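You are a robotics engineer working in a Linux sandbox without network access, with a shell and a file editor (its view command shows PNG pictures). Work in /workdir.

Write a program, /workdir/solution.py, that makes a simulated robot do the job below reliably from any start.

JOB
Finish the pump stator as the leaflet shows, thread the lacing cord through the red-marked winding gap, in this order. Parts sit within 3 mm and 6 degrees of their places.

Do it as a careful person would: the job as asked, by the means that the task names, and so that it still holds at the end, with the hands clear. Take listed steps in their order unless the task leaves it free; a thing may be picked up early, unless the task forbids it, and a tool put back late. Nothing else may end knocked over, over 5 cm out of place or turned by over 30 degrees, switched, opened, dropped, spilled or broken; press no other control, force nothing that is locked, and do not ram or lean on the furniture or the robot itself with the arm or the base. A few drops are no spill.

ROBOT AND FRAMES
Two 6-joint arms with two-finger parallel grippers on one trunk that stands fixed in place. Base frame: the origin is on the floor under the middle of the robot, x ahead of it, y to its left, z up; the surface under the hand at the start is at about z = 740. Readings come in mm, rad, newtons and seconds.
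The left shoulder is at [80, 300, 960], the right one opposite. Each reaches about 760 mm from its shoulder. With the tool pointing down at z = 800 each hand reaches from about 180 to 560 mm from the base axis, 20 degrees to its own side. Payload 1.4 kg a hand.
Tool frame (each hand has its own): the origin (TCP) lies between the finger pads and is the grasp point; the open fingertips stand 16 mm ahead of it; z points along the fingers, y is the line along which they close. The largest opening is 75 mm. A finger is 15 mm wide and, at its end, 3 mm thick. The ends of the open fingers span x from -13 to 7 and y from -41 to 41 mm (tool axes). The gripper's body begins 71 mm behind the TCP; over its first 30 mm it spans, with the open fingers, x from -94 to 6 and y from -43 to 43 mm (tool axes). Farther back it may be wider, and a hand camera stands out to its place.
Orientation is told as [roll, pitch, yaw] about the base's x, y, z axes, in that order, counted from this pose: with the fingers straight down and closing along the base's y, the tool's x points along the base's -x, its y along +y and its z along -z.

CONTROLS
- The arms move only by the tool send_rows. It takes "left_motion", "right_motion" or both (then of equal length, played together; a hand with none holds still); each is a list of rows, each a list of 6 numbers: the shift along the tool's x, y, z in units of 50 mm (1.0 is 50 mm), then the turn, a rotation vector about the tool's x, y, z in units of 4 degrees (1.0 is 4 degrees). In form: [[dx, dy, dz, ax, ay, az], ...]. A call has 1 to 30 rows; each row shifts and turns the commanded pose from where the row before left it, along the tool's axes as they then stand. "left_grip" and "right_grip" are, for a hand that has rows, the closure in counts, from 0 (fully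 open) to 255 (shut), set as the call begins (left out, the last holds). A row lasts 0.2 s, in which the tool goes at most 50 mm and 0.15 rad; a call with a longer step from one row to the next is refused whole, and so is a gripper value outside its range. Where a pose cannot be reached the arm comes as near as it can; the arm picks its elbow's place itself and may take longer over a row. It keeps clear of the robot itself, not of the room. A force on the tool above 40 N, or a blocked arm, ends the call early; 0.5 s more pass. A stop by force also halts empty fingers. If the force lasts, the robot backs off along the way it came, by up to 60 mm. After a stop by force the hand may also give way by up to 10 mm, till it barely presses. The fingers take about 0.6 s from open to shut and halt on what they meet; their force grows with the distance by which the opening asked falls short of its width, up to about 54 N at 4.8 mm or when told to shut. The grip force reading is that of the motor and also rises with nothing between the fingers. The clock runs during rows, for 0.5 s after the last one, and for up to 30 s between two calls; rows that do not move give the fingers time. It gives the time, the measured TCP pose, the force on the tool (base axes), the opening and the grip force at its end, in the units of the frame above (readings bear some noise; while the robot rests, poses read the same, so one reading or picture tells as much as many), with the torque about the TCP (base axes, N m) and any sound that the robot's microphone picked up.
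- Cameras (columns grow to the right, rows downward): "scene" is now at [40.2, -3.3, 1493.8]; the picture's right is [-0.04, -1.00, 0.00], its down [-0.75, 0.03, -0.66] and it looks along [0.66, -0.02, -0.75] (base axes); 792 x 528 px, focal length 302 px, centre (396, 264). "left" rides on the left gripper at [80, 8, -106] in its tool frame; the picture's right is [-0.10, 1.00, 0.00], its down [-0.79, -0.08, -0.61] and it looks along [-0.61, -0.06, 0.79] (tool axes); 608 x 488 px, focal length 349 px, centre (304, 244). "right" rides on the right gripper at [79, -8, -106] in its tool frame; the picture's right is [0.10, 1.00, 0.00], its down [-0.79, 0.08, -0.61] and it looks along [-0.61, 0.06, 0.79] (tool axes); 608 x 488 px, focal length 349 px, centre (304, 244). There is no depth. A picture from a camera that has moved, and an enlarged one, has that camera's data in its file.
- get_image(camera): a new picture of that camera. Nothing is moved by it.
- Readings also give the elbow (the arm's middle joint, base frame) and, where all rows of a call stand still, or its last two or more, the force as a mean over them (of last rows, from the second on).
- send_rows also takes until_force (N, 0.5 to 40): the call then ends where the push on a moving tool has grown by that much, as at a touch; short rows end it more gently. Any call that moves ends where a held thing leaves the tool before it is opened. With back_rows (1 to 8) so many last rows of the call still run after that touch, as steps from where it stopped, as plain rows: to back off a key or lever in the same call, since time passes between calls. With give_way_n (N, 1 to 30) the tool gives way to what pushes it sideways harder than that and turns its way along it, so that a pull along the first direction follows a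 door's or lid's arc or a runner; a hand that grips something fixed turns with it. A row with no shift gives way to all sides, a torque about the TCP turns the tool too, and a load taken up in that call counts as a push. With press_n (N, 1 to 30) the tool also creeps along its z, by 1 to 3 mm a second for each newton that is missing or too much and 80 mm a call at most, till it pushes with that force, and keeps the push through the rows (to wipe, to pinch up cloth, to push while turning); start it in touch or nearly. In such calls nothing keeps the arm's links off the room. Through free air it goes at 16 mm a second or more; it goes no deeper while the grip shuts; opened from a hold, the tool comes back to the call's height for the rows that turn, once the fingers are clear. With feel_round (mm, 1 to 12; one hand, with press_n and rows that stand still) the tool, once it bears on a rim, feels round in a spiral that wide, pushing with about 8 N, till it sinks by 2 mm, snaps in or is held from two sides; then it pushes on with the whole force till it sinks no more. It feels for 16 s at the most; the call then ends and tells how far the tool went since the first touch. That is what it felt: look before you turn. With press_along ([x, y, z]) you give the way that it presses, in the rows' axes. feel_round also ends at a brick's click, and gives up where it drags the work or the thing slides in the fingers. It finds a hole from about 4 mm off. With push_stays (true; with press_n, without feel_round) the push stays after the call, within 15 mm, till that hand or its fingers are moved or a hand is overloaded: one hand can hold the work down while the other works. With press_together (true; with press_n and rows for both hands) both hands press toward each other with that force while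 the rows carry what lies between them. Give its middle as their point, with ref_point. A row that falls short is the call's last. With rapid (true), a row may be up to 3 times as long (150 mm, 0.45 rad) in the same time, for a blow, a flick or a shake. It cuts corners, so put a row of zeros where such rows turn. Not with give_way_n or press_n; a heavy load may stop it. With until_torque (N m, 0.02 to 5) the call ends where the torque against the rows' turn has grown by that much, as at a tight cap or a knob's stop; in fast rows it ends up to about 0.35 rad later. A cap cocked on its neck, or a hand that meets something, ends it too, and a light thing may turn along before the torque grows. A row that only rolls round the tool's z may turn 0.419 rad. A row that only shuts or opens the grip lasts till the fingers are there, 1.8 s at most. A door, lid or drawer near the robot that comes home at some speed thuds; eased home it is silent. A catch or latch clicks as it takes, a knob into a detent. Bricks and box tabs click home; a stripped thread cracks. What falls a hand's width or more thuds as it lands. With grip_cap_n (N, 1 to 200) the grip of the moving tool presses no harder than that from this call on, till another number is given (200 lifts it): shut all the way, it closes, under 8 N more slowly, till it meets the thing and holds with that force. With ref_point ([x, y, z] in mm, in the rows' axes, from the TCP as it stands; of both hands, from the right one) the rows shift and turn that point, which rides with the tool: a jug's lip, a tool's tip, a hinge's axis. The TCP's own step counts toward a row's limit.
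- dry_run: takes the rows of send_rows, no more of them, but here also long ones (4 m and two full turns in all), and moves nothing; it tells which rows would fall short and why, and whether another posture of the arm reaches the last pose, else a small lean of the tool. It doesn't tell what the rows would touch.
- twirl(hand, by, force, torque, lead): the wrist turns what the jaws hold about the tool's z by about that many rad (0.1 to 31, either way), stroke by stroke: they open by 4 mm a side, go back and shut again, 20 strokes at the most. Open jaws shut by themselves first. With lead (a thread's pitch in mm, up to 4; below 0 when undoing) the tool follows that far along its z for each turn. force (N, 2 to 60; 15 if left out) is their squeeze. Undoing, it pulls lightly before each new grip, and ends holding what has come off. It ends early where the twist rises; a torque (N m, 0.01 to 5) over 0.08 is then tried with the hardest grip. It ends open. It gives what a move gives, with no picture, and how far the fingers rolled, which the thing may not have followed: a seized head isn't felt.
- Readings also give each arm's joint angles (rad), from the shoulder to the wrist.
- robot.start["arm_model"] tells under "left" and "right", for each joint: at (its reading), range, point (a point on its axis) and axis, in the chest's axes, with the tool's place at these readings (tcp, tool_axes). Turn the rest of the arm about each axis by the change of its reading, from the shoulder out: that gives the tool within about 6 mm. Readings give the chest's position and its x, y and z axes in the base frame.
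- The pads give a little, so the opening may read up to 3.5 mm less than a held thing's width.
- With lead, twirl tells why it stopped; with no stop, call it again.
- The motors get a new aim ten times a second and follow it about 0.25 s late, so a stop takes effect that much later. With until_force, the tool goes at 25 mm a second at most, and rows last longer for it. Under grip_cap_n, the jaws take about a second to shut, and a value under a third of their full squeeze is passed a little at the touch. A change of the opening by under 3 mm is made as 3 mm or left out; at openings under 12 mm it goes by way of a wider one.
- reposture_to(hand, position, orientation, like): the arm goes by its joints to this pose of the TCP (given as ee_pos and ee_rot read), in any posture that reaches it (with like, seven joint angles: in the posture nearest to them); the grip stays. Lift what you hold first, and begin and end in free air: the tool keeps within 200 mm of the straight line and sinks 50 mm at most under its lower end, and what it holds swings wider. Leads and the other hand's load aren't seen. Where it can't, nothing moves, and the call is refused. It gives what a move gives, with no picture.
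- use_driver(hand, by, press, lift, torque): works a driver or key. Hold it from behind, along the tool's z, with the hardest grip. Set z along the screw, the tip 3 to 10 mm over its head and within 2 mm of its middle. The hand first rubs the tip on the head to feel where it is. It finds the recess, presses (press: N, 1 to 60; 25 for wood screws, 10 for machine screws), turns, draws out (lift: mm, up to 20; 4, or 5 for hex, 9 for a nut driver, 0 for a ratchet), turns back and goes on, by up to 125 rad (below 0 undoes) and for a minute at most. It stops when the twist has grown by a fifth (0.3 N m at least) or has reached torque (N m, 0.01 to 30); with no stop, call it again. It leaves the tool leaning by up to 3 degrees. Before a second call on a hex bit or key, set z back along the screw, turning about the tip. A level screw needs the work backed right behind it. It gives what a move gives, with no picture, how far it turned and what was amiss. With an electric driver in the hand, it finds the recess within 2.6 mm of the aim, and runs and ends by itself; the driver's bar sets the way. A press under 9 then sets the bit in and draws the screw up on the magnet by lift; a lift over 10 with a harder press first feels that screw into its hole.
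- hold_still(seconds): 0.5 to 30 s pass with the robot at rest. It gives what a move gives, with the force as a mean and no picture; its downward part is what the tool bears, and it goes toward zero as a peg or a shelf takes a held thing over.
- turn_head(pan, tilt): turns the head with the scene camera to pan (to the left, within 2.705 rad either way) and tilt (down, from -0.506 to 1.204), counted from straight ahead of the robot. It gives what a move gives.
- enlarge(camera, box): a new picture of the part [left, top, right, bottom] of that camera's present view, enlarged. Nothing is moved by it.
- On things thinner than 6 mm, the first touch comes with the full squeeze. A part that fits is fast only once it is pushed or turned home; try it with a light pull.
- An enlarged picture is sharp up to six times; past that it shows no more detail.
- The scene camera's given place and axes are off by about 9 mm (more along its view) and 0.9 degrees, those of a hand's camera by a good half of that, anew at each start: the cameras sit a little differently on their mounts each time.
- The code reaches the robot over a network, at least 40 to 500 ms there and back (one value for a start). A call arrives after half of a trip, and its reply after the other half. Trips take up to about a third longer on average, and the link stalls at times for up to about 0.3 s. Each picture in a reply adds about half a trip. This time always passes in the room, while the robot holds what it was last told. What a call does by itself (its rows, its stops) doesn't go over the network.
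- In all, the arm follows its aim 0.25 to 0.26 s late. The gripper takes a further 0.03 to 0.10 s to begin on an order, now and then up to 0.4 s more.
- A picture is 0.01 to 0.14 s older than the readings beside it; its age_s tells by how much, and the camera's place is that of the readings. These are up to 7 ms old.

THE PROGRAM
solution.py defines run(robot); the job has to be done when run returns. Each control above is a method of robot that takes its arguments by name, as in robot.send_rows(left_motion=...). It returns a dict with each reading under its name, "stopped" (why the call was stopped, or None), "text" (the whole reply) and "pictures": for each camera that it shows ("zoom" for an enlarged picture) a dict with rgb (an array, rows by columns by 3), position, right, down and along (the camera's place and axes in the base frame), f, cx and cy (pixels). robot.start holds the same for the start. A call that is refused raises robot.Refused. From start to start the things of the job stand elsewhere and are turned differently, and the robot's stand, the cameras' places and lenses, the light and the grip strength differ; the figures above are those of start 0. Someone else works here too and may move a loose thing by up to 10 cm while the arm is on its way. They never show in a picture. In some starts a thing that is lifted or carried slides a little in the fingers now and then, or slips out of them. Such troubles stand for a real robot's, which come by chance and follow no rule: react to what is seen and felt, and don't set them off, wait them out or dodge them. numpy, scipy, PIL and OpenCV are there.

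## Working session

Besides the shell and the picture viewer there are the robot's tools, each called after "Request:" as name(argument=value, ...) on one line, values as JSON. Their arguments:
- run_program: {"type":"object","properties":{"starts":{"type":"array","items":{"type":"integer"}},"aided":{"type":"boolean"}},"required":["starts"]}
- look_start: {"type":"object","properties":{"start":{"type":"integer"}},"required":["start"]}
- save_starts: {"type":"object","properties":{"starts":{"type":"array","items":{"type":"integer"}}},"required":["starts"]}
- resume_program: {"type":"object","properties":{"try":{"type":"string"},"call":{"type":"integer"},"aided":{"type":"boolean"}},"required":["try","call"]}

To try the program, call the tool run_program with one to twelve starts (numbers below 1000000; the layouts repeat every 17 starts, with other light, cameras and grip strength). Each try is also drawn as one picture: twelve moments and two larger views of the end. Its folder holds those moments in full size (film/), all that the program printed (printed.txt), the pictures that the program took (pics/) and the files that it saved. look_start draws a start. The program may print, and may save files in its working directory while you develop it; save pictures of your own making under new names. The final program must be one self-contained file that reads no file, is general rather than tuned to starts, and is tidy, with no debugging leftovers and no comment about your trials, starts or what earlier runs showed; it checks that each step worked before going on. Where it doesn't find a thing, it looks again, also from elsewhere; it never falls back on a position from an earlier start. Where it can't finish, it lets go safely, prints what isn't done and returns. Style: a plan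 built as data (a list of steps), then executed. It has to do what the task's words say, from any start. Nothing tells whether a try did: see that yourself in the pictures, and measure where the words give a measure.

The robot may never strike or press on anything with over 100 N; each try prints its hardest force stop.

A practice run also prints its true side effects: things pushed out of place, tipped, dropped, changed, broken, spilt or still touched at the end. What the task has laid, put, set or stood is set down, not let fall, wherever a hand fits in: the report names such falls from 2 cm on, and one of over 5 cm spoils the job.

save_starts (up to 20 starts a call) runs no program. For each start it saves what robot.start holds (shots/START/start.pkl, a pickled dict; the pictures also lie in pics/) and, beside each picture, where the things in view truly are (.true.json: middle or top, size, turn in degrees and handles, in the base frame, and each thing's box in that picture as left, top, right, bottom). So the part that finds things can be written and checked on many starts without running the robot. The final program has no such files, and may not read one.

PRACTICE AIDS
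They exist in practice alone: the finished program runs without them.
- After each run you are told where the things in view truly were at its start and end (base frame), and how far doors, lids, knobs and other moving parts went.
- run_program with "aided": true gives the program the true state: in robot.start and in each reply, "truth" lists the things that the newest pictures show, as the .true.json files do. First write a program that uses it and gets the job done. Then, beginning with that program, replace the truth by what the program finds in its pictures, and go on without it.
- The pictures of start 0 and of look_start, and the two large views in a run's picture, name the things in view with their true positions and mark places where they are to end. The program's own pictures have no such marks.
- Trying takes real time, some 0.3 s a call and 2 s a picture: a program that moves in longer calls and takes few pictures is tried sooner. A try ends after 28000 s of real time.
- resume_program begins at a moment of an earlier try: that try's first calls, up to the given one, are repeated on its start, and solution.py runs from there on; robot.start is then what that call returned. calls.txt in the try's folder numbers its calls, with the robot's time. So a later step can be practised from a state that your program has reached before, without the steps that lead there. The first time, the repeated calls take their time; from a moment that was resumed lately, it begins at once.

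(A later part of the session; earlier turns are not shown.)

```bash
cd /workdir; cat runs/009_start19/log.txt | cut -c1-220; cat dev/e6.py; cat dev/devlog.py
```

```text
    0 c0 t0 wall clock 1798937204.94 
    2 c1 t0 mount left 0.95 [ 3.8   5.03 -1.75  0.3   0.1  -0.11] [ov1]
    5 c3 t4 mount right 0.99 [ 0.64 -4.62  3.63 -0.23  0.19 -0.07] [ov2]
   11 c6 t8 scene 0.76 517 [547.21  -6.18 824.05] [ov3]
   17 c9 t8 blue sleeve [((0.45), ([ -68.8, -390.5,  -75.1])), ((0.45), ([ -68.8, -390.6,  -75. ])), ((0.44), ([ -68.8, -390.6,  -75. ])), ((0.25), ([ 43.1, -78.5, -75. ])), ((0.21), ([ 29.4,  54.2, -75. ])), ((0.17), ([
   17 c9 t8 yellow sleeve [((0.58), ([ -68. , -463.9,  -75.1])), ((0.56), ([ -68. , -463.9,  -75.1])), ((0.28), ([ 43.2, -69.3, -75. ])), ((0.24), ([ 36.1,  60.2, -74.9])), ((0.18), ([-48.8, 285.3, -75. ])), ((0.14), ([ 
   17 c9 t8 red sleeve [((0.46), ([-49.1, 212.4, -75. ])), ((0.45), ([-49. , 248.8, -75.1])), ((0.45), ([ -68.3, -426.8,  -75. ])), ((0.44), ([-49.4, 140.4, -75. ])), ((0.4), ([-49.1, 176.5, -75. ])), ((0.39), ([-49.5, 2
   17 c9 t8 phase separator [((0.45), ([ -68.8, -244.5,  -83. ])), ((0.43), ([ -68.8, -292.3,  -83. ])), ((0.43), ([ -68.7, -340.2,  -83. ])), ((0.43), ([ -68.7, -340.2,  -83. ])), ((0.43), ([ -68.6, -340.2,  -83. ])), (
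   17 c9 t8 slot wedge [((0.68), ([ -70.8, -425. ,  -87.1])), ((0.63), ([-50.4, 175.1, -87.1])), ((0.63), ([-50.4, 282.6, -87. ])), ((0.62), ([-50.2, 318.6, -87. ])), ((0.62), ([-50.3, 139.3, -87. ])), ((0.62), ([-50.5, 
   17 c9 t8 [('blue sleeve', ([ -68.79, -390.55,  -75.06])), ('yellow sleeve', ([ -68.01, -463.88,  -75.05])), ('red sleeve', ([ -68.3, -426.8,  -75. ])), ('phase separator', ([ -68.82, -244.47,  -83.04])), ('phase separ
   25 c11 t20 stator right 0.64 379 [ -1.86  -4.62 -11.    -0.44   2.8    2.16] [ov4]
   32 c13 t28 stator right 0.65 425 [ 3.93  2.51  4.68  0.67 -0.59  0.44] [ov5]
   41 c15 t38 stator right 0.72 481 [-0.75  2.82  0.91  0.18 -0.2   0.2 ] [ov6]
   46 c17 t44 stator right 0.77 522 [ 1.62  2.78 -0.15  0.1   0.1   0.12] [ov7]
   46 c17 t44 offsets [(0.68), (-0.09), (0.27), (-2.28), (2.79), (2.16)] [-492.75 -297.86  127.27] 
   56 c20 t55 stator left 0.58 365 [-18.34  10.31  -8.16   0.05   2.39   1.2 ] [ov8]
   65 c22 t63 stator left 0.62 398 [ 4.92 -5.83  2.03 -0.5   0.21  0.01] [ov9]
   74 c25 t75 stator left 0.54 331 [ 1.81 -1.45  2.81  0.05 -0.05 -0.52] [ov10]
   79 c27 t81 stator left 0.51 311 [ 1.27  0.59  0.42  0.18 -0.11  0.3 ] [ov11]
   79 c27 t81 offsets [(-0.44), (0.07), (0.24), (-2.82), (-0.57), (1.31)] [-498.3   302.29  128.77] 
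   85 c30 t88 stator left 0.67 104 [-0.76  1.67  0.71  0.05 -0.04  0.14] [ov12]
   85 c30 t88 A true-cmd [ 0.53 -1.72  3.08] read-cmd [-0.03 -0.6   3.66] [(-0.03), (-0.38), (-0.01), (0.15), (0.13), (0.18)] [(-0.04), (0.29), (-0.39), (0.11), (0.07), (0.03)] 0.67 [ov13]
   88 c32 t91 A true-cmd [ 1.97 -2.78  5.32] read-cmd [ 1.39 -1.5   5.84] [(0.01), (-0.43), (-0.15), (-0.07), (0.26), (0.16)] [(-0.05), (0.3), (-0.43), (0.13), (0.07), (0.01)] 0.67 
   91 c34 t94 A true-cmd [ 1.86 -3.    3.75] read-cmd [ 1.4  -1.95  5.02] [(-0.04), (-0.23), (-0.4), (0.11), (0.17), (0.11)] [(-0.04), (0.38), (-0.45), (0.18), (0.07), (0.02)] 0.67 
   94 c36 t97 A true-cmd [ 1.8  -2.29  5.47] read-cmd [ 1.1  -1.27  6.13] [(-0.03), (-0.52), (-0.07), (-0.04), (0.07), (0.07)] [(-0.03), (0.33), (-0.45), (0.16), (0.05), (-0.01)] 0.71 
   96 c38 t100 A true-cmd [ 3.19 -1.16  3.98] read-cmd [ 2.43 -0.61  4.52] [(0.14), (-0.19), (-0.31), (-0.09), (0.28), (0.16)] [(0.0), (0.27), (-0.38), (0.13), (0.02), (0.01)] 0.65 
  100 c40 t103 A true-cmd [ 2.65 -1.7   2.72] read-cmd [ 1.85 -1.6   4.  ] [(0.0), (-0.03), (-0.61), (0.24), (0.17), (0.12)] [(0.04), (0.35), (-0.42), (0.19), (0.04), (0.06)] 0.64 
  102 c42 t106 A true-cmd [ 2.91 -0.89  2.57] read-cmd [ 2.14 -0.27  3.02] [(0.11), (-0.12), (-0.13), (-0.27), (0.15), (0.13)] [(-0.0), (0.26), (-0.35), (0.09), (0.04), (0.04)] 0.63 
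  105 c44 t109 A true-cmd [ 2.5  -0.96  1.73] read-cmd [ 1.23 -0.83  2.6 ] [(0.04), (-0.1), (-0.19), (-0.06), (0.21), (0.13)] [(0.05), (0.37), (-0.49), (0.17), (0.03), (0.05)] 0.62 
  107 c46 t112 A true-cmd [ 2.87 -1.24  4.19] read-cmd [ 2.06 -0.84  4.83] [(0.07), (-0.28), (-0.18), (-0.18), (0.15), (0.13)] [(0.01), (0.28), (-0.38), (0.14), (0.02), (-0.0)] 0.62 
  110 c48 t115 B true-cmd [3.48 1.6  4.41] read-cmd [2.13 0.58 5.59] [(0.14), (-0.3), (-0.57), (0.53), (0.06), (0.18)] [(0.12), (0.32), (-0.36), (0.15), (-0.04), (0.05)] 0.64 [ov14]
  113 c50 t118 B true-cmd [2.28 2.62 1.28] read-cmd [1.06 1.4  2.96] [(0.15), (-0.21), (-0.3), (0.47), (0.15), (0.37)] [(0.15), (0.33), (-0.3), (0.12), (0.0), (0.02)] 0.63 
  115 c52 t122 B true-cmd [3.72 0.95 2.86] read-cmd [2.49 1.12 3.31] [(0.24), (-0.2), (-0.1), (-0.17), (0.17), (0.13)] [(0.04), (0.31), (-0.47), (0.18), (-0.01), (-0.0)] 0.63 
  118 c54 t125 B true-cmd [5.18 2.14 3.55] read-cmd [3.92 1.89 4.81] [(0.37), (-0.13), (-0.59), (0.25), (0.28), (0.37)] [(0.08), (0.37), (-0.43), (0.14), (0.01), (0.03)] 0.64 
  121 c56 t128 B true-cmd [5.09 2.51 2.61] read-cmd [3.27 1.28 3.18] [(0.28), (0.1), (-0.78), (0.45), (0.25), (0.4)] [(0.17), (0.3), (-0.43), (0.18), (-0.03), (0.04)] 0.63 
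  123 c58 t131 B true-cmd [3.33 2.08 1.05] read-cmd [1.5  0.65 1.78] [(0.28), (-0.12), (-0.02), (-0.13), (0.63), (0.28)] [(0.17), (0.3), (-0.41), (0.18), (-0.04), (0.1)] 0.63 
  126 c60 t134 B true-cmd [4.22 1.38 2.12] read-cmd [3.21 0.37 3.69] [(0.27), (0.05), (-0.72), (0.3), (0.39), (0.26)] [(0.12), (0.3), (-0.27), (0.12), (-0.01), (0.01)] 0.62 
  129 c62 t138 B true-cmd [3.68 1.73 3.24] read-cmd [2.06 1.08 4.1 ] [(0.24), (-0.28), (-0.23), (0.15), (0.3), (0.27)] [(0.13), (0.35), (-0.45), (0.16), (0.01), (0.04)] 0.59 
  131 c64 t141 B true-cmd [3.98 0.23 4.94] read-cmd [ 2.75 -0.1   5.64] [(0.24), (-0.34), (-0.27), (-0.07), (0.43), (0.16)] [(0.07), (0.3), (-0.42), (0.18), (-0.03), (0.02)] 0.67 
  135 c66 t145 C true-cmd [2.6  1.66 1.04] read-cmd [1.09 1.28 1.47] [(0.22), (-0.18), (0.1), (-0.1), (0.28), (0.13)] [(0.1), (0.31), (-0.48), (0.2), (0.01), (0.04)] 0.62 [ov15]
  138 c68 t150 C true-cmd [3.63 1.51 3.01] read-cmd [2.33 1.25 3.89] [(0.25), (-0.22), (-0.28), (0.15), (0.19), (0.12)] [(0.07), (0.35), (-0.46), (0.18), (-0.01), (0.04)] 0.63 
  142 c70 t154 C true-cmd [3.21 1.34 3.04] read-cmd [2.4  2.56 3.48] [(0.27), (-0.22), (-0.29), (0.31), (-0.15), (0.0)] [(-0.04), (0.34), (-0.5), (0.17), (0.05), (-0.0)] 0.58 
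  145 c72 t158 C true-cmd [2.78 1.05 1.45] read-cmd [1.52 0.78 2.17] [(0.16), (-0.07), (-0.27), (0.18), (0.11), (0.09)] [(0.08), (0.31), (-0.43), (0.17), (0.01), (0.04)] 0.63 
  148 c74 t163 C true-cmd [3.   1.99 2.8 ] read-cmd [1.5  1.16 4.1 ] [(0.16), (-0.37), (-0.07), (0.11), (0.07), (0.19)] [(0.13), (0.38), (-0.45), (0.18), (-0.0), (0.05)] 0.64 
  152 c76 t167 C true-cmd [4.11 1.89 2.05] read-cmd [3.33 2.37 2.3 ] [(0.29), (0.01), (-0.34), (0.01), (-0.12), (0.13)] [(0.0), (0.24), (-0.39), (0.17), (0.02), (0.04)] 0.66 
  155 c78 t172 C true-cmd [3.38 0.98 2.61] read-cmd [1.7  0.66 3.28] [(0.19), (-0.17), (-0.32), (0.25), (0.25), (0.13)] [(0.1), (0.38), (-0.55), (0.21), (-0.01), (0.03)] 0.62 
  159 c80 t176 C true-cmd [2.96 1.63 2.24] read-cmd [1.51 1.52 3.3 ] [(0.22), (-0.36), (0.11), (-0.09), (0.11), (0.06)] [(0.08), (0.4), (-0.51), (0.18), (0.03), (0.03)] 0.64 
  163 c82 t180 C true-cmd [1.6  2.16 1.69] read-cmd [1.09 0.17 3.83] [(0.04), (-0.49), (0.42), (-0.55), (-0.04), (0.11)] [(0.18), (0.17), (0.05), (-0.01), (0.02), (0.02)] 0.60 
  166 c84 t184 D true-cmd [ 1.95  1.89 -2.06] read-cmd [ 1.66  1.65 -1.13] [(0.19), (0.18), (0.03), (-0.29), (-0.09), (-0.06)] [(0.03), (0.18), (-0.19), (0.13), (0.03), (0.1)] 0.58 [ov16]
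  169 c86 t188 D true-cmd [ 3.55  1.9  -1.38] read-cmd [ 3.57  2.54 -0.43] [(0.44), (0.35), (-0.45), (-0.03), (0.28), (0.12)] [(-0.05), (0.21), (-0.23), (0.12), (0.03), (0.08)] 0.62 
  173 c88 t191 D true-cmd [ 0.58  3.52 -5.82] read-cmd [ 0.42  2.92 -5.19] [(0.25), (0.4), (0.25), (-0.28), (0.06), (0.12)] [(0.06), (0.09), (-0.11), (0.14), (0.05), (0.07)] 0.54 
  176 c90 t195 D true-cmd [ 0.54  2.77 -4.28] read-cmd [ 0.4   2.79 -3.69] [(0.27), (0.31), (0.01), (0.09), (0.18), (0.17)] [(0.01), (0.14), (-0.18), (0.13), (0.06), (0.08)] 0.59 
  179 c92 t199 D true-cmd [ 0.74  3.19 -4.16] read-cmd [-0.44  1.86 -3.69] [(0.13), (0.23), (0.21), (-0.07), (0.04), (-0.0)] [(0.12), (0.2), (-0.31), (0.22), (-0.05), (0.16)] 0.62 
  182 c94 t202 D true-cmd [ 0.58  3.5  -4.9 ] read-cmd [ 0.33  3.08 -4.28] [(0.17), (0.33), (0.15), (-0.08), (-0.23), (0.07)] [(0.04), (0.11), (-0.11), (0.09), (0.03), (0.07)] 0.58 
  186 c96 t206 D true-cmd [ 2.59  2.91 -4.21] read-cmd [ 1.51  2.48 -3.35] [(0.25), (0.34), (0.13), (-0.39), (0.02), (0.17)] [(0.09), (0.31), (-0.46), (0.27), (0.03), (0.04)] 0.58 
  189 c98 t210 D true-cmd [ 0.89  1.71 -4.32] read-cmd [ 0.9   1.63 -3.68] [(0.14), (0.5), (-0.25), (0.07), (-0.01), (0.17)] [(0.01), (0.12), (-0.16), (0.16), (0.07), (0.1)] 0.59 
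  193 c100 t213 D true-cmd [ 3.27  4.03 -4.38] read-cmd [ 2.31  4.14 -3.58] [(0.42), (0.47), (-0.22), (0.06), (0.0), (0.1)] [(0.04), (0.33), (-0.48), (0.25), (0.04), (0.05)] 0.61 
  193 c100 t213 wall 1798937397.37 
import devlog
from eyes import *
def setup(robot):
    b=Eyes(robot)
    for arm in b.arms:
        ok=b.find_mount(arm)
        arm.follow(arm.swing(arm.told,b.parked(arm)))
        if not ok: b.find_mount(arm)
    assert b.find_stator()
    b.survey({BlueSleeve:1,YellowSleeve:1,RedSleeve:1,Separator:3,Wedge:6})
    log([(p.NAME,p.T[:3,3]) for p in b.parts])
    for arm in b.arms[::-1]:
        b.calibrate(arm); log('offsets',list(np.degrees(arm.offsets).round(2)),arm.linkage.root[:3,3])
        if arm.name=='right': b.travel(arm,b.parked(arm))
    return b
def run(robot):
    robot=devlog.Spy(robot); b=setup(robot); arm=b.arms[0]; rng=np.random.default_rng(0)
    T0=station(-22,44,62)@tool_axes(0,58)
    b.travel(arm,arm.joints_for(shift(Z*10)@T0),9)
    tip=apply(inv(T0),T0[:3,3]-Z*55)
    amp=np.radians([0.5,0.4,0.5,1,1.2,1.5])
    for mode in 'ABCD':
        for k in range(9):
            T=shift(rng.uniform(-1.2,1.2,3)*(1,1,0))@T0; q=arm.joints_for(T); up=arm.joints_for(shift(Z*12)@T)
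            down=arm.straight(shift(Z*12)@T,T,4.1)
            if mode=='A': path=[up,up]+down
            if mode=='B': path=[up+amp*(1,0,0,0,1,1)]*2+[up]+down
            if mode=='C': path=[up]+[up+amp*s for s in(1,-.75,.55,-.4,.3,-.2,.1)]+[up]+down
            if mode=='D': path=[q+amp*s for s in(1,-.75,.55,-.4,.3,-.2,.1)]+[q]
            arm.follow(path)
            v=b.photo(arm,np.array([20,-8,15.]),110); b.screen(v,b.stator)
            if mode=='A' and k==0:
                b.sight_stator(v,8); v.T=arm.camera
            f=locate(b.stator,[v],HERE,2*b.calibration.doubt(arm,np.zeros(3)),2)
            true=inv(f.T)@v.T@inv(arm.mount)
            log(mode,'true-cmd',apply(true,tip)-apply(arm.aim,tip),'read-cmd',apply(arm.tool,tip)-apply(arm.aim,tip),list(np.degrees(arm.read-arm.told).round(2)),list(np.degrees(arm.joints_for(true)-arm.joints).round(2)),f.share,view=v if k==0 else None,items=[(b.stator,f.T)])
    log('wall',__import__('time').time())
"""development logging: log() prints to log.txt and keeps overlays"""
import builtins,time,os,pickle,cv2,numpy as np
import vision
np.set_printoptions(precision=2,suppress=True,linewidth=200)
T0=time.time(); N=[0]; STATE={}
def fmt(a):
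    if isinstance(a,(float,np.floating)): return f'{a:.2f}'
    if isinstance(a,np.ndarray) and a.shape==(6,) and STATE.get('deg',True): return str(np.r_[a[:3],np.degrees(a[3:])])
    return str(a).replace('np.float64','').replace('np.float32','').replace('array','')
def overlay(view,items):
    im=view.rgb.copy()
    for shape,T in items:
        e=vision.seen_edges(shape,T,view)
        if len(e)==0: continue
        e=vision.moved(T,e); px,n,_=vision.image_edges(view,e); off,st=vision.seek_edges(view,e,2.5)
        for p,o,s in zip(px,off,st):
            cv2.circle(im,(int(round(p[0])),int(round(p[1]))),1,(0,255,0) if s>0.2 and abs(o)<1.2 else (255,0,255),-1)
    return im[::-1,::-1] if view.size[0]<700 else im
def log(*a,view=None,items=()):
    tag=''
    if view is not None and not STATE.get('offline'):
        os.makedirs('ov',exist_ok=True); N[0]+=1; tag=f'[ov{N[0]}]'
        cv2.imwrite(f'ov/{N[0]:03d}.jpg',overlay(view,items)[:,:,::-1])
        pickle.dump(dict(png=cv2.imencode('.png',view.rgb)[1],f=view.f,centre=view.centre,T=view.T,items=[(type(s).__name__,T) for s,T in items]),open(f'ov/{N[0]:03d}.pkl','wb'))
    line=f"{time.time()-T0:5.0f} c{STATE.get('calls',0)} t{STATE.get('time',0):.0f} "+' '.join(fmt(x) for x in a)+' '+tag
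    if STATE.get('offline'): print(line)
    else:
        with open('log.txt','a') as f: f.write(line+'\n')
builtins.log=log
class Spy:
    """counts calls, keeps the truth"""
    def __init__(s,robot):
        s.r=robot; s.start=robot.start; s.Refused=robot.Refused; s.truth=robot.start.get('truth')
        log('wall clock',time.time())
    def __getattr__(s,name):
        def call(**k):
            r=getattr(s.r,name)(**k); STATE['calls']=STATE.get('calls',0)+1
            if 'time' in r: STATE['time']=r['time']
            if r.get('truth'): s.truth=r['truth']
            if r.get('stopped'): log('STOPPED',r['stopped'])
            snd=[l for l in r.get('text','').split('\n') if 'sound' in l or 'heard' in l or 'short' in l]
            if snd: log('TEXT',snd)
            return r
        return call
```

```bash
cd /workdir/dev; cat geom.py vision.py
```

```text
import cv2
import numpy as np
from scipy.spatial.transform import Rotation

# ---------------------------------------------------------------- geometry

X, Y, Z = np.eye(3)
HERE = np.eye(4)
POINTING_DOWN = np.diag([-1.0, 1.0, -1.0])


def rot(vector):
    return cv2.Rodrigues(np.asarray(vector, float))[0]


def rotvec(R):
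    return Rotation.from_matrix(R).as_rotvec()


def pose(R=np.eye(3), p=(0, 0, 0)):
    T = np.eye(4)
    T[:3, :3], T[:3, 3] = R, p
    return T


def shift(*p):
    return pose(p=np.ravel(p))


def turn(axis, degrees):
    return pose(rot(np.asarray(axis) * np.radians(degrees)))


def inv(T):
    return pose(T[:3, :3].T, -T[:3, :3].T @ T[:3, 3])


def apply(T, points):
    return np.asarray(points, float) @ T[:3, :3].T + T[:3, 3]


def unit(v):
    return v / np.maximum(np.linalg.norm(v, axis=-1, keepdims=True), 1e-9)


def nudged(T, twist):
    """T shifted by twist[:3] and turned about its own origin by twist[3:], in the outer axes."""
    return pose(rot(twist[3:]) @ T[:3, :3], T[:3, 3] + twist[:3])


def twist_to(A, B):
    return np.r_[B[:3, 3] - A[:3, 3], rotvec(B[:3, :3] @ A[:3, :3].T)]


def apart(A, B):
    """Distance (mm) and angle (degrees) between two poses."""
    twist = twist_to(A, B)
    return np.linalg.norm(twist[:3]), np.degrees(np.linalg.norm(twist[3:]))


def tool_axes(heading, tilt):
    """The tool leaning from straight down by tilt toward heading (degrees), closing level."""
    return turn(Z, heading) @ turn(Y, -tilt) @ pose(POINTING_DOWN)


def station(angle, radius=0.0, z=0.0):
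    """A frame on the stator: x points outward, y along the circle, z up."""
    return turn(Z, angle) @ shift(radius, 0, z)


def spread(mm, degrees):
    return np.r_[np.ones(3) * mm, np.ones(3) * np.radians(degrees)]


def box_distance(points, middle, half):
    beyond = np.abs(points - middle) - half
    return np.linalg.norm(np.maximum(beyond, 0), axis=-1) + np.minimum(beyond.max(-1), 0)


def rod_distance(points, a, b, radius):
    a, way = np.asarray(a, float), np.subtract(b, a)
    along = np.clip((points - a) @ way / (way @ way), 0, 1)
    return np.linalg.norm(points - a - along[..., None] * way, axis=-1) - radius


def box_corners(middle, half):
    return middle + np.array([(x, y, z) for x in (-1, 1) for y in (-1, 1) for z in (-1, 1)]) * half


def line(a, b, step):
    return np.linspace(a, b, int(np.linalg.norm(np.subtract(b, a)) / step) + 2)
from geom import *

# ---------------------------------------------------------------- fitting outlines to pictures

# A cue weighs the logarithms of red, green and blue so that the inside of an edge scores high.
DARK, DIM = (-0.6, -0.25, -0.15), (-1.6, -0.2, -0.2)
RED, BLUE, YELLOW = (1.3, -1.3, 0), (-0.8, 0, 0.8), (0, 1.0, -1.0)
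GREEN, COPPER, WHITE, EITHER = (-1.5, 1.5, 0), (0.8, 0, -0.8), (-0.6, 0, 0.8), (0, 0, 0)


class View:
    """A picture with its camera's pose (x right, y down, z along)."""

    def __init__(self, picture, T=None):
        self.rgb = np.asarray(picture["rgb"])
        self.log = np.log(self.rgb.astype(np.float32) + 12)
        self.f, self.centre = picture["f"], np.array([picture["cx"], picture["cy"]]) - 0.5
        axes = np.column_stack([picture[k] for k in ("right", "down", "along")])
        self.told = pose(Rotation.from_matrix(axes).as_matrix(), picture["position"])
        self.T = self.told if T is None else T
        self.size = np.array(self.rgb.shape[1::-1])
        self.screens = []
        self.slopes = {}

    def project(self, points):
        local = apply(inv(self.T), points)
        depth = np.maximum(local[..., 2], 1.0)
        return self.centre + self.f * local[..., :2] / depth[..., None], depth

    def ray(self, pixel):
        xy = (np.asarray(pixel, float) - self.centre) / self.f
        return unit(np.concatenate([xy, np.ones_like(xy[..., :1])], -1) @ self.T[:3, :3].T)

    def at_height(self, pixel, z):
        ray, eye = self.ray(pixel), self.T[:3, 3]
        return eye + ray * ((z - eye[2]) / ray[..., 2])[..., None]

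    def frames(self, points, border=4):
        pixels, depth = self.project(points)
        return ((pixels > border) & (pixels < self.size - 1 - border)).all(-1) & (depth > 20)

    def shows(self, points):
        shown = self.frames(points)
        for screen in self.screens:
            shown[shown] = ~hidden(points[shown], self.T[:3, 3], screen)
        return shown


def hidden(points, eye, solid):
    """Which of the points have something solid on the way to the eye."""
    span = np.linalg.norm(eye - points, axis=1)
    steps = np.r_[np.arange(2, 20, 1.5), np.arange(20, 150, 3.0), np.arange(150, 420, 9.0)]
    steps = steps[steps < span.max(initial=0) - 20]
    spots = points[:, None] + unit(eye - points)[:, None] * steps[:, None]
    return (solid(spots.reshape(-1, 3)).reshape(spots.shape[:2]) & (steps < span[:, None] - 20)).any(1)


def sample(image, pixels):
    flat = pixels.reshape(-1, pixels.shape[-2], 2).astype(np.float32)
    values = cv2.remap(image, flat, None, cv2.INTER_LINEAR, borderMode=cv2.BORDER_REPLICATE)
    return values.reshape(pixels.shape[:-1] + image.shape[2:])


def edge(a, b, outward, cue, step=1.5):
    """Rows of point, direction, outward direction and cue along a straight edge."""
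    a, b = np.asarray(a, float), np.asarray(b, float)
    count = max(1, int(np.linalg.norm(b - a) / step))
    points = a + (b - a) * ((np.arange(count) + 0.5) / count)[:, None]
    return np.hstack([points, np.tile(np.r_[unit(b - a), outward, cue], (count, 1))])


def arc(radius, z, outward, cue, step, span=(0, 360), centre=(0, 0)):
    """The same along a level arc; outward is given as (radial, upward)."""
    count = max(1, int(np.radians(span[1] - span[0]) * radius / step))
    angles = np.radians(span[0] + (span[1] - span[0]) * (np.arange(count) + 0.5) / count)
    radial = np.c_[np.cos(angles), np.sin(angles), np.zeros(count)]
    return np.hstack([radial * radius + np.r_[centre, z], np.cross(Z, radial),
                      radial * outward[0] + Z * outward[1], np.tile(cue, (count, 1))])


def moved(T, edges):
    R = T[:3, :3]
    return np.hstack([apply(T, edges[:, :3]), edges[:, 3:6] @ R.T, edges[:, 6:9] @ R.T, edges[:, 9:]])


def flanks(eye, centre, radius, low, high, cue, step=1.5):
    """The two contour lines of an upright cylinder."""
    toward = np.r_[eye[:2] - centre[:2], 0]
    lean = radius / np.linalg.norm(toward)
    rows = []
    for side in (-1, 1):
        normal = unit(toward) * lean + side * np.cross(Z, unit(toward)) * np.sqrt(max(1 - lean ** 2, 0))
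        foot = np.r_[centre[:2], 0] + normal * radius
        rows.append(edge(foot + Z * low, foot + Z * high, normal, cue, step))
    return np.vstack(rows)


def contour(corners, eye, cue, step=1.2):
    """The contour of the convex body with these corners."""
    middle = corners.mean(0)
    sight = unit(middle - eye)
    across = unit(np.cross(sight, (0.31, 0.52, 0.8)))
    rays = corners - eye
    flat = np.c_[rays @ across, rays @ np.cross(sight, across)] / (rays @ sight)[:, None]
    ring = corners[cv2.convexHull((flat * 1000).astype(np.float32), returnPoints=False)[:, 0]]
    rows = []
    for a, b in zip(ring, np.roll(ring, -1, 0)):
        outward = unit(np.cross(a - eye, b - eye))
        rows.append(edge(a, b, outward * np.sign(outward @ (a - middle)), cue, step))
    return np.vstack(rows)


def image_edges(view, edges):
    """Pixels of edge points and their outward unit normals in the picture."""
    pixels, depth = view.project(edges[:, :3])
    along = unit(view.project(edges[:, :3] + 0.1 * edges[:, 3:6])[0] - pixels)
    normals = np.c_[along[:, 1], -along[:, 0]]
    outward = view.project(edges[:, :3] + 0.1 * edges[:, 6:9])[0] - pixels
    return pixels, normals * np.where((normals * outward).sum(1) < 0, -1, 1)[:, None], depth


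def contrast(difference, cues):
    """How well a step in colour (inside less outside) suits each edge's cue, from 0 to 1."""
    signed = np.einsum("n...c,nc->n...", difference, cues)
    unsigned = np.abs(difference).mean(-1)
    free = ~cues.any(1).reshape((-1,) + (1,) * (signed.ndim - 1))
    strength = np.maximum(np.where(free, unsigned, signed), 0)
    return strength / (strength + 0.25)


def seek_edges(view, edges, reach):
    """For each edge point, the offset (pixels) to the likeliest step within reach, and its strength."""
    pixels, normals, _ = image_edges(view, edges)
    pitch = max(0.5, reach / 12)
    half = int(np.ceil(reach / pitch)) + 4
    offsets = np.arange(-half, half + 1) * pitch
    along = np.c_[normals[:, 1], -normals[:, 0]]
    lines = pixels[:, None] + normals[:, None] * offsets[:, None]
    profile = sum(sample(view.log, lines + along[:, None] * k) for k in (-2, -1, 0, 1, 2)) / 5
    inner = 2 * profile[:, 2:-4] + 2 * profile[:, 1:-5] + profile[:, :-6]
    outer = 2 * profile[:, 4:-2] + 2 * profile[:, 5:-1] + profile[:, 6:]
    steps, offsets = contrast((inner - outer) / 5, edges[:, 9:]), offsets[4:-4]
    before, here, after = steps[:, :-2], steps[:, 1:-1], steps[:, 2:]
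    merit = here * (here >= before) * (here > after) * np.exp(-0.5 * (offsets / (0.6 * reach)) ** 2)
    rows, best = np.arange(len(edges)), merit.argmax(1)
    a, b, c = before[rows, best], here[rows, best], after[rows, best]
    fine = 0.5 * (a - c) / np.minimum(a - 2 * b + c, -1e-6)
    return offsets[best] + np.clip(fine, -0.5, 0.5) * pitch, np.where(merit[rows, best] > 0, b, 0)


def seen_edges(shape, T, view):
    """The edges of a shape at pose T that the view shows, in the shape's frame."""
    eye = apply(inv(T), view.T[:3, 3])
    edges = shape.edges(eye)
    edges = edges[np.abs((unit(eye - edges[:, :3]) * edges[:, 3:6]).sum(1)) < 0.95]
    return edges[view.shows(apply(T, edges[:, :3]))]


class Fit:
    """A fitted pose, the share of its edges that were found, their number and its covariance."""

    def __init__(self, T, share=0.0, count=0, covariance=None):
        self.T, self.share, self.count, self.covariance = T, share, count, covariance


def refine(shape, views, T, doubt, reaches=(10, 6, 4, 2.5, 2), prior=None):
    """Pull the shape's edges onto the pictures' edges; doubt tells how far it may stray from prior."""
    prior = T if prior is None else prior
    stiffness = np.diag(1 / doubt ** 2) if doubt.ndim == 1 else np.linalg.inv(doubt)
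    result = Fit(T)
    for reach in reaches:
        matches = []
        for view in views:
            local = seen_edges(shape, T, view)
            if len(local) >= 4:
                edges = moved(T, local)
                pixels, normals, _ = image_edges(view, edges)
                offsets, strength = seek_edges(view, edges, reach)
                matches.append((view, local[:, :3], normals, (pixels * normals).sum(1) + offsets, strength))
        if not matches:
            return result
        strength = np.concatenate([match[4] for match in matches])
        for scale in (reach, reach / 2, reach / 3, max(reach / 5, 0.5)):
            rows, misses = [], []
            for view, local, normals, found, _ in matches:
                points = apply(T, local)
                pixels, depth = view.project(points)
                lean = -(normals * (pixels - view.centre)).sum(1) / view.f
                push = (np.c_[normals, lean] @ view.T[:3, :3].T) * (view.f / depth)[:, None]
                rows.append(np.hstack([push, np.cross(points - T[:3, 3], push)]))
                misses.append(found - (pixels * normals).sum(1))
            rows, misses = np.vstack(rows), np.concatenate(misses)
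            weights = np.where(strength > 0.15, strength, 0) / (1 + (misses / scale) ** 2) ** 2
            weights = weights / max(1.5, reach / 2) ** 2
            normal = rows.T @ (rows * weights[:, None]) + stiffness
            T = nudged(T, np.linalg.solve(normal, rows.T @ (misses * weights) + stiffness @ twist_to(T, prior)))
        good = (strength > 0.2) & (np.abs(misses) < 1.2)
        result = Fit(T, good.mean(), int(good.sum()), np.linalg.inv(normal))
    return result


def slide(shape, view, T, reach, blur=1.5):
    """Shift the shape across the picture, by up to reach pixels, to where its edges suit best."""
    edges = seen_edges(shape, T, view)
    if len(edges) < 8:
        return 0.0, T
    edges = moved(T, edges[::len(edges) // 250 + 1])
    pixels, normals, depth = image_edges(view, edges)
    smooth = cv2.GaussianBlur(view.log, (0, 0), blur * 0.7)
    steps = np.arange(-reach, reach + 1, blur * 1.3)
    shifts = np.stack(np.meshgrid(steps, steps), -1).reshape(-1, 2)
    spots, across = pixels[:, None] + shifts, normals[:, None] * blur * 1.2
    suits = contrast(sample(smooth, spots - across) - sample(smooth, spots + across), edges[:, 9:])
    score = suits.mean(0) * (1 - 0.15 * (shifts ** 2).sum(1) / reach ** 2)
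    best = score.argmax()
    middle = pixels.mean(0)
    way = (view.ray(middle + shifts[best]) - view.ray(middle)) * depth.mean()
    return score[best], shift(way) @ T


def locate(shape, views, T, doubt, tries=1, keep=3):
    """Find the shape near pose T: slide several guesses over the first view and refine the best."""
    view = views[0]
    deviation = doubt if doubt.ndim == 1 else np.sqrt(np.diag(doubt))
    scale = view.f / np.linalg.norm(T[:3, 3] - view.T[:3, 3])
    reach = float(np.clip(2.5 * deviation[:3].max() * scale, 6, 150))
    blur = max(1.5, reach / 26)
    sight = unit(T[:3, 3] - view.T[:3, 3])
    chance = np.random.default_rng(len(views) + tries)
    guesses = [T]
    for _ in range(tries - 1):
        twist = chance.multivariate_normal(np.zeros(6), np.diag(doubt ** 2) if doubt.ndim == 1 else doubt)
        guesses.append(nudged(T, np.r_[sight * (twist[:3] @ sight), twist[3:]]))
    slid = sorted((slide(shape, view, guess, reach, blur) for guess in guesses), key=lambda s: -s[0])
    reaches = (5 * blur, 3.5 * blur, 2.5 * blur, 4, 2.5, 2)
    fits = [refine(shape, views, guess, doubt, reaches, T) for _, guess in slid[:keep]]
    return max(fits, key=lambda fit: fit.share)


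def scan(view, edges, middle, count):
    """The scores and level shifts with which these edges suit the picture best."""
    edges = edges[::len(edges) // 90 + 1]
    pixels, normals, _ = image_edges(view, edges)
    cue = tuple(edges[0, 9:])
    if cue not in view.slopes:
        smooth = cv2.GaussianBlur(view.log @ np.float32(cue), (0, 0), 1.5)
        dx, dy = (cv2.Sobel(smooth, cv2.CV_32F, k, 1 - k)[::2, ::2] / 2 for k in (1, 0))
        steps = [np.maximum(-dx * np.cos(a) - dy * np.sin(a), 0) for a in np.arange(16) * np.pi / 8]
        view.slopes[cue] = [np.pad(step / (step + 0.25), 150) for step in steps]
    height, width = np.array(view.slopes[cue][0].shape) - 300
    score = np.zeros((height, width), np.float32)
    ways = np.round(np.arctan2(normals[:, 1], normals[:, 0]) * 8 / np.pi).astype(int) % 16
    corners = np.clip((pixels - view.project(middle)[0]) / 2 + 150, 0, 300).round().astype(int)
    for (column, row), way in zip(corners, ways):
        score += view.slopes[cue][way][row:row + height, column:column + width] / len(ways)
    rows, columns = np.nonzero(score == cv2.dilate(score, np.ones((15, 15), np.uint8)))
    return [(score[rows[k], columns[k]], view.at_height((2 * columns[k], 2 * rows[k]), middle[2]) - middle)
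            for k in np.argsort(-score[rows, columns])[:count]]
```

```bash
cd /workdir/dev; cat shapes.py body.py
```

```text
from vision import *

# ---------------------------------------------------------------- the stator and its parts

BENCH = -95.0


class Stator:
    """Its frame has the origin in the middle of the stack's top and x toward the open slots."""

    PITCH = 22.5
    BORE, TOOTH, OUTSIDE, STACK = 40.9, 6.23, 75.0, 50.0
    RING = (50.0, 70.0, 16.0, 31.0)
    SLOT, WEDGE_TOP = 44.4, 11.0
    GROOVE = 60.0
    LEAD, COLLAR_TOP, LEAD_TOP, COLLAR, WIRE = 66.0, 39.0, 93.0, 4.25, 1.4
    LEADS = {"blue": 112.5, "yellow": 90.0, "red": 67.5}
    OPEN_SLOTS = (-56.25, -33.75, -11.25, 11.25, 33.75, 56.25)
    POCKETS = (22.5, -22.5, -67.5)
    TIES = (45, 0, -45, -90, 135, 157.5, 180, -157.5)
    GAP = -135.0
    CUFF = (47.0, 61.0, 6.1, 1.25)
    MARK = (4.55, 16.5, 62.0)
    POSTS = (180, 60, -60)
    TIE = (1.8, 49.0, 71.0, 32.0)

    def __init__(self):
        self.spots = np.vstack([line(station(angle, self.LEAD, 36)[:3, 3], station(angle, self.LEAD, 92)[:3, 3], 3)
                                for angle in self.LEADS.values()])
        self.sleeved = set()
        self.wedged = {a for a in np.arange(-168.75, 180, self.PITCH) if a not in self.OPEN_SLOTS}

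    def solid(self, points):
        x, y, z = points.T
        radius, angle = np.hypot(x, y), np.degrees(np.arctan2(y, x))
        beside = np.abs(np.radians(angle % self.PITCH - self.PITCH / 2)) * radius
        inner, outer, low, high = self.RING
        stack = (z < -0.3) & (radius > self.BORE + 0.8) & (radius < self.OUTSIDE - 0.4)
        ring = ((radius - (inner + outer) / 2) / 10.8) ** 4 + ((z - (low + high) / 2) / 8.3) ** 4 < 1
        legs = (z > 0) & (z < high - 5) & (radius > 48.5) & (radius < 61) & (beside < 4.3 + np.maximum(z - 8, 0) / 2)
        wedges = (z < self.WEDGE_TOP - 0.4) & (np.abs(radius - self.SLOT) < 1.2) & (beside < 4.2)
        return stack | ring | legs | (wedges & np.isin(self.slot_of(points), list(self.wedged)))

    def distance(self, points):
        flat = np.c_[np.hypot(points[:, 0], points[:, 1]), points[:, 2]]
        found = [box_distance(flat, (58, -45), (17, 45)), box_distance(flat, (60, 23.5), (6.5, 4)) - 4.5,
                 box_distance(flat, (54, 8), (7, 8)), box_distance(flat, (47, -91), (47, 4))]
        found += [box_distance(apply(inv(station(angle)), points), (85, 0, -58), (12, 10, 35)) for angle in self.POSTS]
        for angle in self.LEADS.values():
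            foot = station(angle, self.LEAD)[:3, 3]
            found.append(rod_distance(points, foot + Z * 31, foot + Z * (self.LEAD_TOP - 1.5), 1.5))
            found.append(rod_distance(points, foot + Z * 31, foot + Z * 36, self.COLLAR))
        found.append(np.where(np.isin(self.slot_of(points), list(self.wedged)),
                              box_distance(flat, (self.SLOT, 0), (1.6, self.WEDGE_TOP)), np.inf))
        return np.min(found, 0)

    def slot_of(self, points):
        return (np.degrees(np.arctan2(points[:, 1], points[:, 0])) // self.PITCH + 0.5) * self.PITCH

    def features(self, eye):
        def facing(T, sign):
            return sign * apply(inv(T), eye)[0] > 0.3 * np.linalg.norm(eye[:2] - T[:2, 3])

        for angle in np.arange(0, 360, self.PITCH):
            T, w = station(angle, self.BORE), self.TOOTH
            if facing(T, -1):
                yield "tooth top", moved(T, edge((0, 1 - w, 0), (0, w - 1, 0), Z, DARK, 1.2))
                for side in (-1, 1):
                    yield "tooth side", moved(T, edge((0, side * w, -1), (0, side * w, -25), side * Y, DIM, 2))
        for angle in self.wedged:
            T = station(angle, self.SLOT)
            yield "wedge", moved(T, box_edges(apply(inv(T), eye), (1.5, 4.5), 2, self.WEDGE_TOP, RED, foot=False))
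        for colour, angle in self.LEADS.items():
            centre = station(angle, self.LEAD)[:3, 3]
            cue = {"blue": BLUE, "yellow": (-1.0, 1.4, -0.3), "red": (0.4, -1.4, 1.0)}[colour]
            yield "collar", flanks(eye, centre, self.COLLAR, self.COLLAR_TOP - 7, self.COLLAR_TOP - 1, cue, 0.7)
            if colour not in self.sleeved:
                yield "lead", flanks(eye, centre, self.WIRE, self.COLLAR_TOP + 3, self.LEAD_TOP - 2, EITHER, 2.5)
                away = unit(np.r_[centre[:2] - eye[:2], 0]) * np.sign(eye[2] - self.LEAD_TOP)
                top, across = centre + Z * self.LEAD_TOP + away * 0.8, np.cross(Z, away) * 0.5
                yield "lead top", edge(top - across, top + across, Z + away, EITHER, 0.2)
        half, drop, start = self.MARK
        for radius, sign in ((self.OUTSIDE + 0.1, 1), (self.BORE - 0.1, -1)):
            T = station(self.GAP, radius)
            if facing(T, sign):
                for side in (-1, 1):
                    yield f"mark{sign}", moved(T, edge((0, side * half, -1), (0, side * half, 1 - drop), side * Y, RED, 1))
                yield f"mark foot{sign}", moved(T, edge((0, 1 - half, -drop), (0, half - 1, -drop), -Z, RED, 0.4))
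        if eye[2] > 15:
            T = station(self.GAP)
            yield "mark end", moved(T, edge((start, 1 - half, 0), (start, half - 1, 0), -X, RED, 0.6))
            for side in (-1, 1):
                yield "mark top", moved(T, edge((start + 1, side * half, 0), (74, side * half, 0), side * Y, RED, 1))
            rim = arc(self.OUTSIDE, 0, (1, 0), EITHER, 3)
            yield "rim", rim[(unit(eye - rim[:, :3]) * rim[:, 6:9]).sum(1) < 0]
        for angle in self.TIES:
            T = station(angle)
            half, inner, outer, top = self.TIE
            sight = unit(apply(inv(T), eye) - (60, 0, top))
            for side in (-1, 1):
                if sight[2] > 0.3 and abs(sight[1]) < 1.2 * sight[2]:
                    yield f"tie top {angle} {side}", moved(T, edge((56, side * half, top), (64, side * half, top), side * Y, WHITE, 1.2))
                for radius, sign in ((inner, -1), (outer, 1)):
                    if sign * sight[0] > 0.6:
                        yield f"tie{sign} {angle} {side}", moved(T, edge((radius, side * half, 20), (radius, side * half, 27), side * Y, WHITE, 1.2))
        if np.hypot(*eye[:2]) > self.OUTSIDE + 5:
            yield "stack", flanks(eye, np.zeros(3), self.OUTSIDE, -25, -1, EITHER, 1.5)

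    def edges(self, eye):
        rows = np.vstack([rows for _, rows in self.features(eye)])
        return rows[~hidden(rows[:, :3], eye, self.solid)]


def box_edges(eye, half, low, high, cue, foot=True, trim=0.8, step=1.5):
    """The contour of an upright box."""
    lows, highs = np.r_[-half[0], -half[1], low], np.r_[half[0], half[1], high]
    rows = []
    for along in range(3):
        i, j = (along + 1) % 3, (along + 2) % 3
        for si in (-1, 1):
            for sj in (-1, 1):
                corner = np.where(np.eye(3)[i] * si + np.eye(3)[j] * sj > 0, highs, lows)
                on_foot = along != 2 and corner[2] == low
                if ((eye[i] - corner[i]) * si > 0) != ((eye[j] - corner[j]) * sj > 0) and (foot or not on_foot):
                    a, b = corner.copy(), corner.copy()
                    a[along], b[along] = lows[along] + trim, highs[along] - trim
                    rows.append(edge(a, b, np.eye(3)[i] * si + np.eye(3)[j] * sj, cue, step))
    return np.vstack(rows) if rows else np.zeros((0, 12))


def level_ring(half, z):
    return np.array([(x * half[0], y * half[1], z) for x in (-1, 1) for y in (-1, 1)])


class Part:
    """A loose part. Its frame has the origin at the end that goes in first, and z along its length."""

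    def __init__(self, T):
        self.T = T
        self.middle = Z * self.LENGTH / 2
        self.half = np.r_[self.HALF, self.LENGTH / 2]
        self.spots = np.vstack([line(corner, corner + Z * self.LENGTH, 4) for corner in level_ring(self.HALF, 0)])

    def edges(self, eye):
        return contour(self.CORNERS, eye, self.CUE)

    def distance(self, points):
        return box_distance(points, self.middle, self.half)

    @property
    def centre(self):
        return apply(self.T, self.middle)


class Wedge(Part):
    NAME, CUE, HALF, LENGTH = "slot wedge", RED, (1.5, 4.5), 62.0
    FOOT, RACK = 8.0, 28.0
    CORNERS = np.vstack([level_ring((1, 3.5), 0), level_ring(HALF, 2), level_ring(HALF, 60), level_ring((1, 3.5), 62)])


class Sleeve(Part):
    HALF, LENGTH = (4.0, 4.0), 45.0
    FOOT, RACK = 20.0, 20.0
    CORNERS = np.array([station(angle, radius, z)[:3, 3] for angle in range(0, 360, 15)
                        for radius, z in ((3.6, 0), (4.02, 0.4), (4.02, 44.6), (3.6, 45))])

    def distance(self, points):
        return box_distance(np.c_[np.hypot(points[:, 0], points[:, 1]), points[:, 2]], (0, 22.5), (4, 22.5))


class BlueSleeve(Sleeve):
    NAME, CUE, COLOUR = "blue sleeve", BLUE, "blue"


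class YellowSleeve(Sleeve):
    NAME, CUE, COLOUR = "yellow sleeve", YELLOW, "yellow"


class RedSleeve(Sleeve):
    NAME, CUE, COLOUR = "red sleeve", RED, "red"


class Separator(Part):
    """A thin sheet, bent round a centre that lies on its -x."""

    NAME, CUE, HALF, LENGTH = "phase separator", (-1.0, 2.0, -1.0), (0.5, 17.0), 28.0
    FOOT, RACK = 12.0, 20.0
    RADIUS, SPAN = 60.0, 16.3

    def __init__(self, T):
        super().__init__(T)
        self.spots = np.array([self.on_sheet(angle, z) for angle in np.linspace(-self.SPAN, self.SPAN, 9)
                               for z in np.linspace(0, self.LENGTH, 6)])

    def on_sheet(self, angle, z, out=0.0):
        return station(angle, self.RADIUS + out, z)[:3, 3] - X * self.RADIUS

    def edges(self, eye):
        rows = []
        angles = np.linspace(-self.SPAN, self.SPAN, 9)
        for z, up in ((0, -1), (self.LENGTH, 1)):
            for a, b in zip(angles, angles[1:]):
                normal, sight = station((a + b) / 2)[:3, 0], unit(eye - self.on_sheet((a + b) / 2, z))
                if abs(normal @ sight) > 0.1:
                    out = -self.HALF[0] * np.sign(normal @ sight) * np.sign(sight[2] * up)
                    rows.append(edge(self.on_sheet(a, z, out), self.on_sheet(b, z, out), Z * up, self.CUE, 1.2))
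        for side in (-1, 1):
            normal, along = station(side * self.SPAN)[:3, :2].T * [[1], [side]]
            sight = unit(eye - self.on_sheet(side * self.SPAN, 14))
            out = -self.HALF[0] * np.sign(normal @ sight) * np.sign(along @ sight)
            ends = [self.on_sheet(side * self.SPAN, z, out) for z in (0, self.LENGTH)]
            rows.append(edge(*ends, along, self.CUE, 1.2))
        return np.vstack(rows)

    def distance(self, points):
        x, y, z = (points + X * self.RADIUS).T
        return box_distance(np.c_[np.hypot(x, y) - self.RADIUS, np.arctan2(y, x) * self.RADIUS, z], self.middle, self.half)


class Bodkin(Part):
    NAME, CUE, HALF, LENGTH = "lacing bodkin", YELLOW, (1.5, 2.5), 58.0
    CORNERS = np.vstack([level_ring((0.6, 0.6), 0), level_ring(HALF, 7), level_ring(HALF, 57), level_ring((1, 2), 58)])
from shapes import *

# ---------------------------------------------------------------- the arm's build


class Linkage:
    """Joints: swing, shoulder, elbow, wrist pitch, wrist side, roll; all zero stands straight up."""

    LINKS = ((0, 0, 0), (20.0, 0, 0), (0, 0, 264.0), (0, 0, 252.2), (0, 0, 73.8), (0, 0, 0))
    AXES = (Z, Y, Y, Y, X, Z)
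    TOOL = (43.5, 0, 166.7)
    LOW = np.array([-2.5, -1.5, 0.0, -1.29, -1.53, -2.05])
    HIGH = np.array([2.5, 2.05, 2.8, 1.77, 1.53, 2.05])

    def __init__(self, root):
        self.root = root

    def frames(self, joints):
        T, frames = self.root, []
        for link, axis, angle in zip(self.LINKS, self.AXES, joints):
            T = T @ pose(rot(axis * angle), link)
            frames.append(T)
        return frames + [T @ shift(self.TOOL)]

    def tool(self, joints):
        return self.frames(joints)[-1]

    def solve(self, T):
        """The joint angles for a tool pose, and how many mm the arm could stretch farther."""
        upper, fore, last = (link[2] for link in self.LINKS[2:5])
        T = inv(self.root) @ T
        wrist = T[:3, 3] - T[:3, :3] @ self.TOOL
        swing = np.arctan2(wrist[1], wrist[0])
        R = rot(-Z * swing) @ T[:3, :3]
        pitch = np.pi - np.arctan2(R[0, 2], -R[2, 2])
        side, roll = -np.arcsin(np.clip(R[1, 2], -1, 1)), np.arctan2(R[1, 0], R[1, 1])
        ahead = np.hypot(*wrist[:2]) - self.LINKS[1][0] - last * np.sin(pitch)
        up = wrist[2] - last * np.cos(pitch)
        span = np.hypot(ahead, up)
        elbow = np.arccos(np.clip((span ** 2 - upper ** 2 - fore ** 2) / (2 * upper * fore), -1, 1))
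        shoulder = np.arctan2(ahead, up) - np.arctan2(fore * np.sin(elbow), upper + fore * np.cos(elbow))
        return np.array([swing, shoulder, elbow, pitch - shoulder - elbow, side, roll]), upper + fore - span

    def spare(self, T, offsets=0.0):
        """What is left to the nearest limit, counting a degree of a joint as 2 mm of stretch."""
        joints, stretch = self.solve(T)
        joints = joints - offsets
        left = np.delete(np.minimum(joints - self.LOW, self.HIGH - joints), 2)
        return min(stretch, 2 * np.degrees(left.min()), 2 * np.degrees(self.HIGH[2] - joints[2]))


class Gripper:
    """The hand's shape in its tool frame."""

    FRONT, TIP, ROOT = 7.0, 16.0, -71.0
    BACK = ((-71, -47, -35, -19, -1, 16), (-88, -88, -64, -42, -24, -4.2))
    THICK = ((-71, -45, -40, -10.2, 16), (22, 22, 20.4, 7.9, 3.3))
    BODY = ((-44, 0, -79), (50, 43, 8))
    MOTOR = ((-43.5, 0, -110), (-43.5, 0, -175), 31)

    def __init__(self, side):
        self.side = side
        self.camera = np.array([90, 8 * side, -120.0])
        self.stick = (self.camera * (0, 1, 1) - X * 15, self.camera, 6)
        self.stored = {}

    def balls(self, opening):
        """Rows of centre and radius that cover its surface."""
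        opening = round(opening)
        if opening not in self.stored:
            skin = []
            for z in np.r_[np.arange(self.TIP, -14, -2.0), np.arange(-14, self.ROOT, -3.0)]:
                back, thick = np.interp(z, *self.BACK), np.interp(z, *self.THICK)
                rim = [line((self.FRONT, 0, z), (self.FRONT, thick, z), 3),
                       line((self.FRONT, thick, z), (back, thick, z), 3 if z > -14 else 9),
                       line((back, thick, z), (back, 0, z), 4)]
                skin += [(np.vstack(rim) + Y * opening / 2) * (1, side, 1) for side in (-1, 1)]
            middle, half = np.array(self.BODY)
            corners = [middle + half * (x, y, 1) for x, y in ((1, 1), (1, -1), (-1, -1), (-1, 1), (1, 1))]
            skin += [line(a, b, 4) - Z * drop for a, b in zip(corners, corners[1:]) for drop in (0, 8, 16)]
            skin = np.vstack(skin)
            rods = [(line(a, b, radius / 2), radius) for a, b, radius in (self.MOTOR, self.stick)]
            rods.append((self.camera[None], 16))
            self.stored[opening] = np.vstack([np.c_[skin, np.zeros(len(skin))]]
                                             + [np.c_[spots, np.full(len(spots), r)] for spots, r in rods])
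        return self.stored[opening]

    def distance(self, points, opening):
        x, y, z = points.T
        beside = np.abs(y) - opening / 2
        finger = np.max([x - self.FRONT, (np.interp(z, *self.BACK) - x) * 0.65, -beside,
                         (beside - np.interp(z, *self.THICK)) * 0.92, z - self.TIP, self.ROOT - z], 0)
        return np.min([finger, box_distance(points, *self.BODY), rod_distance(points, *self.MOTOR),
                       rod_distance(points, *self.stick), np.linalg.norm(points - self.camera, axis=1) - 16], 0)


class Fingers:
    """The fingers' outline as their own camera sees it."""

    OUTER = ((7, 3.3, 16), (7, 7.86, -10.15), (7, 20.36, -40))
    INNER = ((7, 0, 16), (-4.15, 0, 16), (-24, 1.26, -1), (-42, 2.89, -19))

    def __init__(self, opening):
        rows = []
        for side in (-1, 1):
            for chain, outward in ((self.OUTER, Y * side), (self.INNER, Z - X / 2)):
                corners = (np.array(chain) + Y * opening / 2) * (1, side, 1)
                rows += [edge(a + unit(b - a), b - unit(b - a), outward, EITHER, 1.2)
                         for a, b in zip(corners, corners[1:])]
        self.rows = np.vstack(rows)

    def edges(self, eye):
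        return self.rows
```

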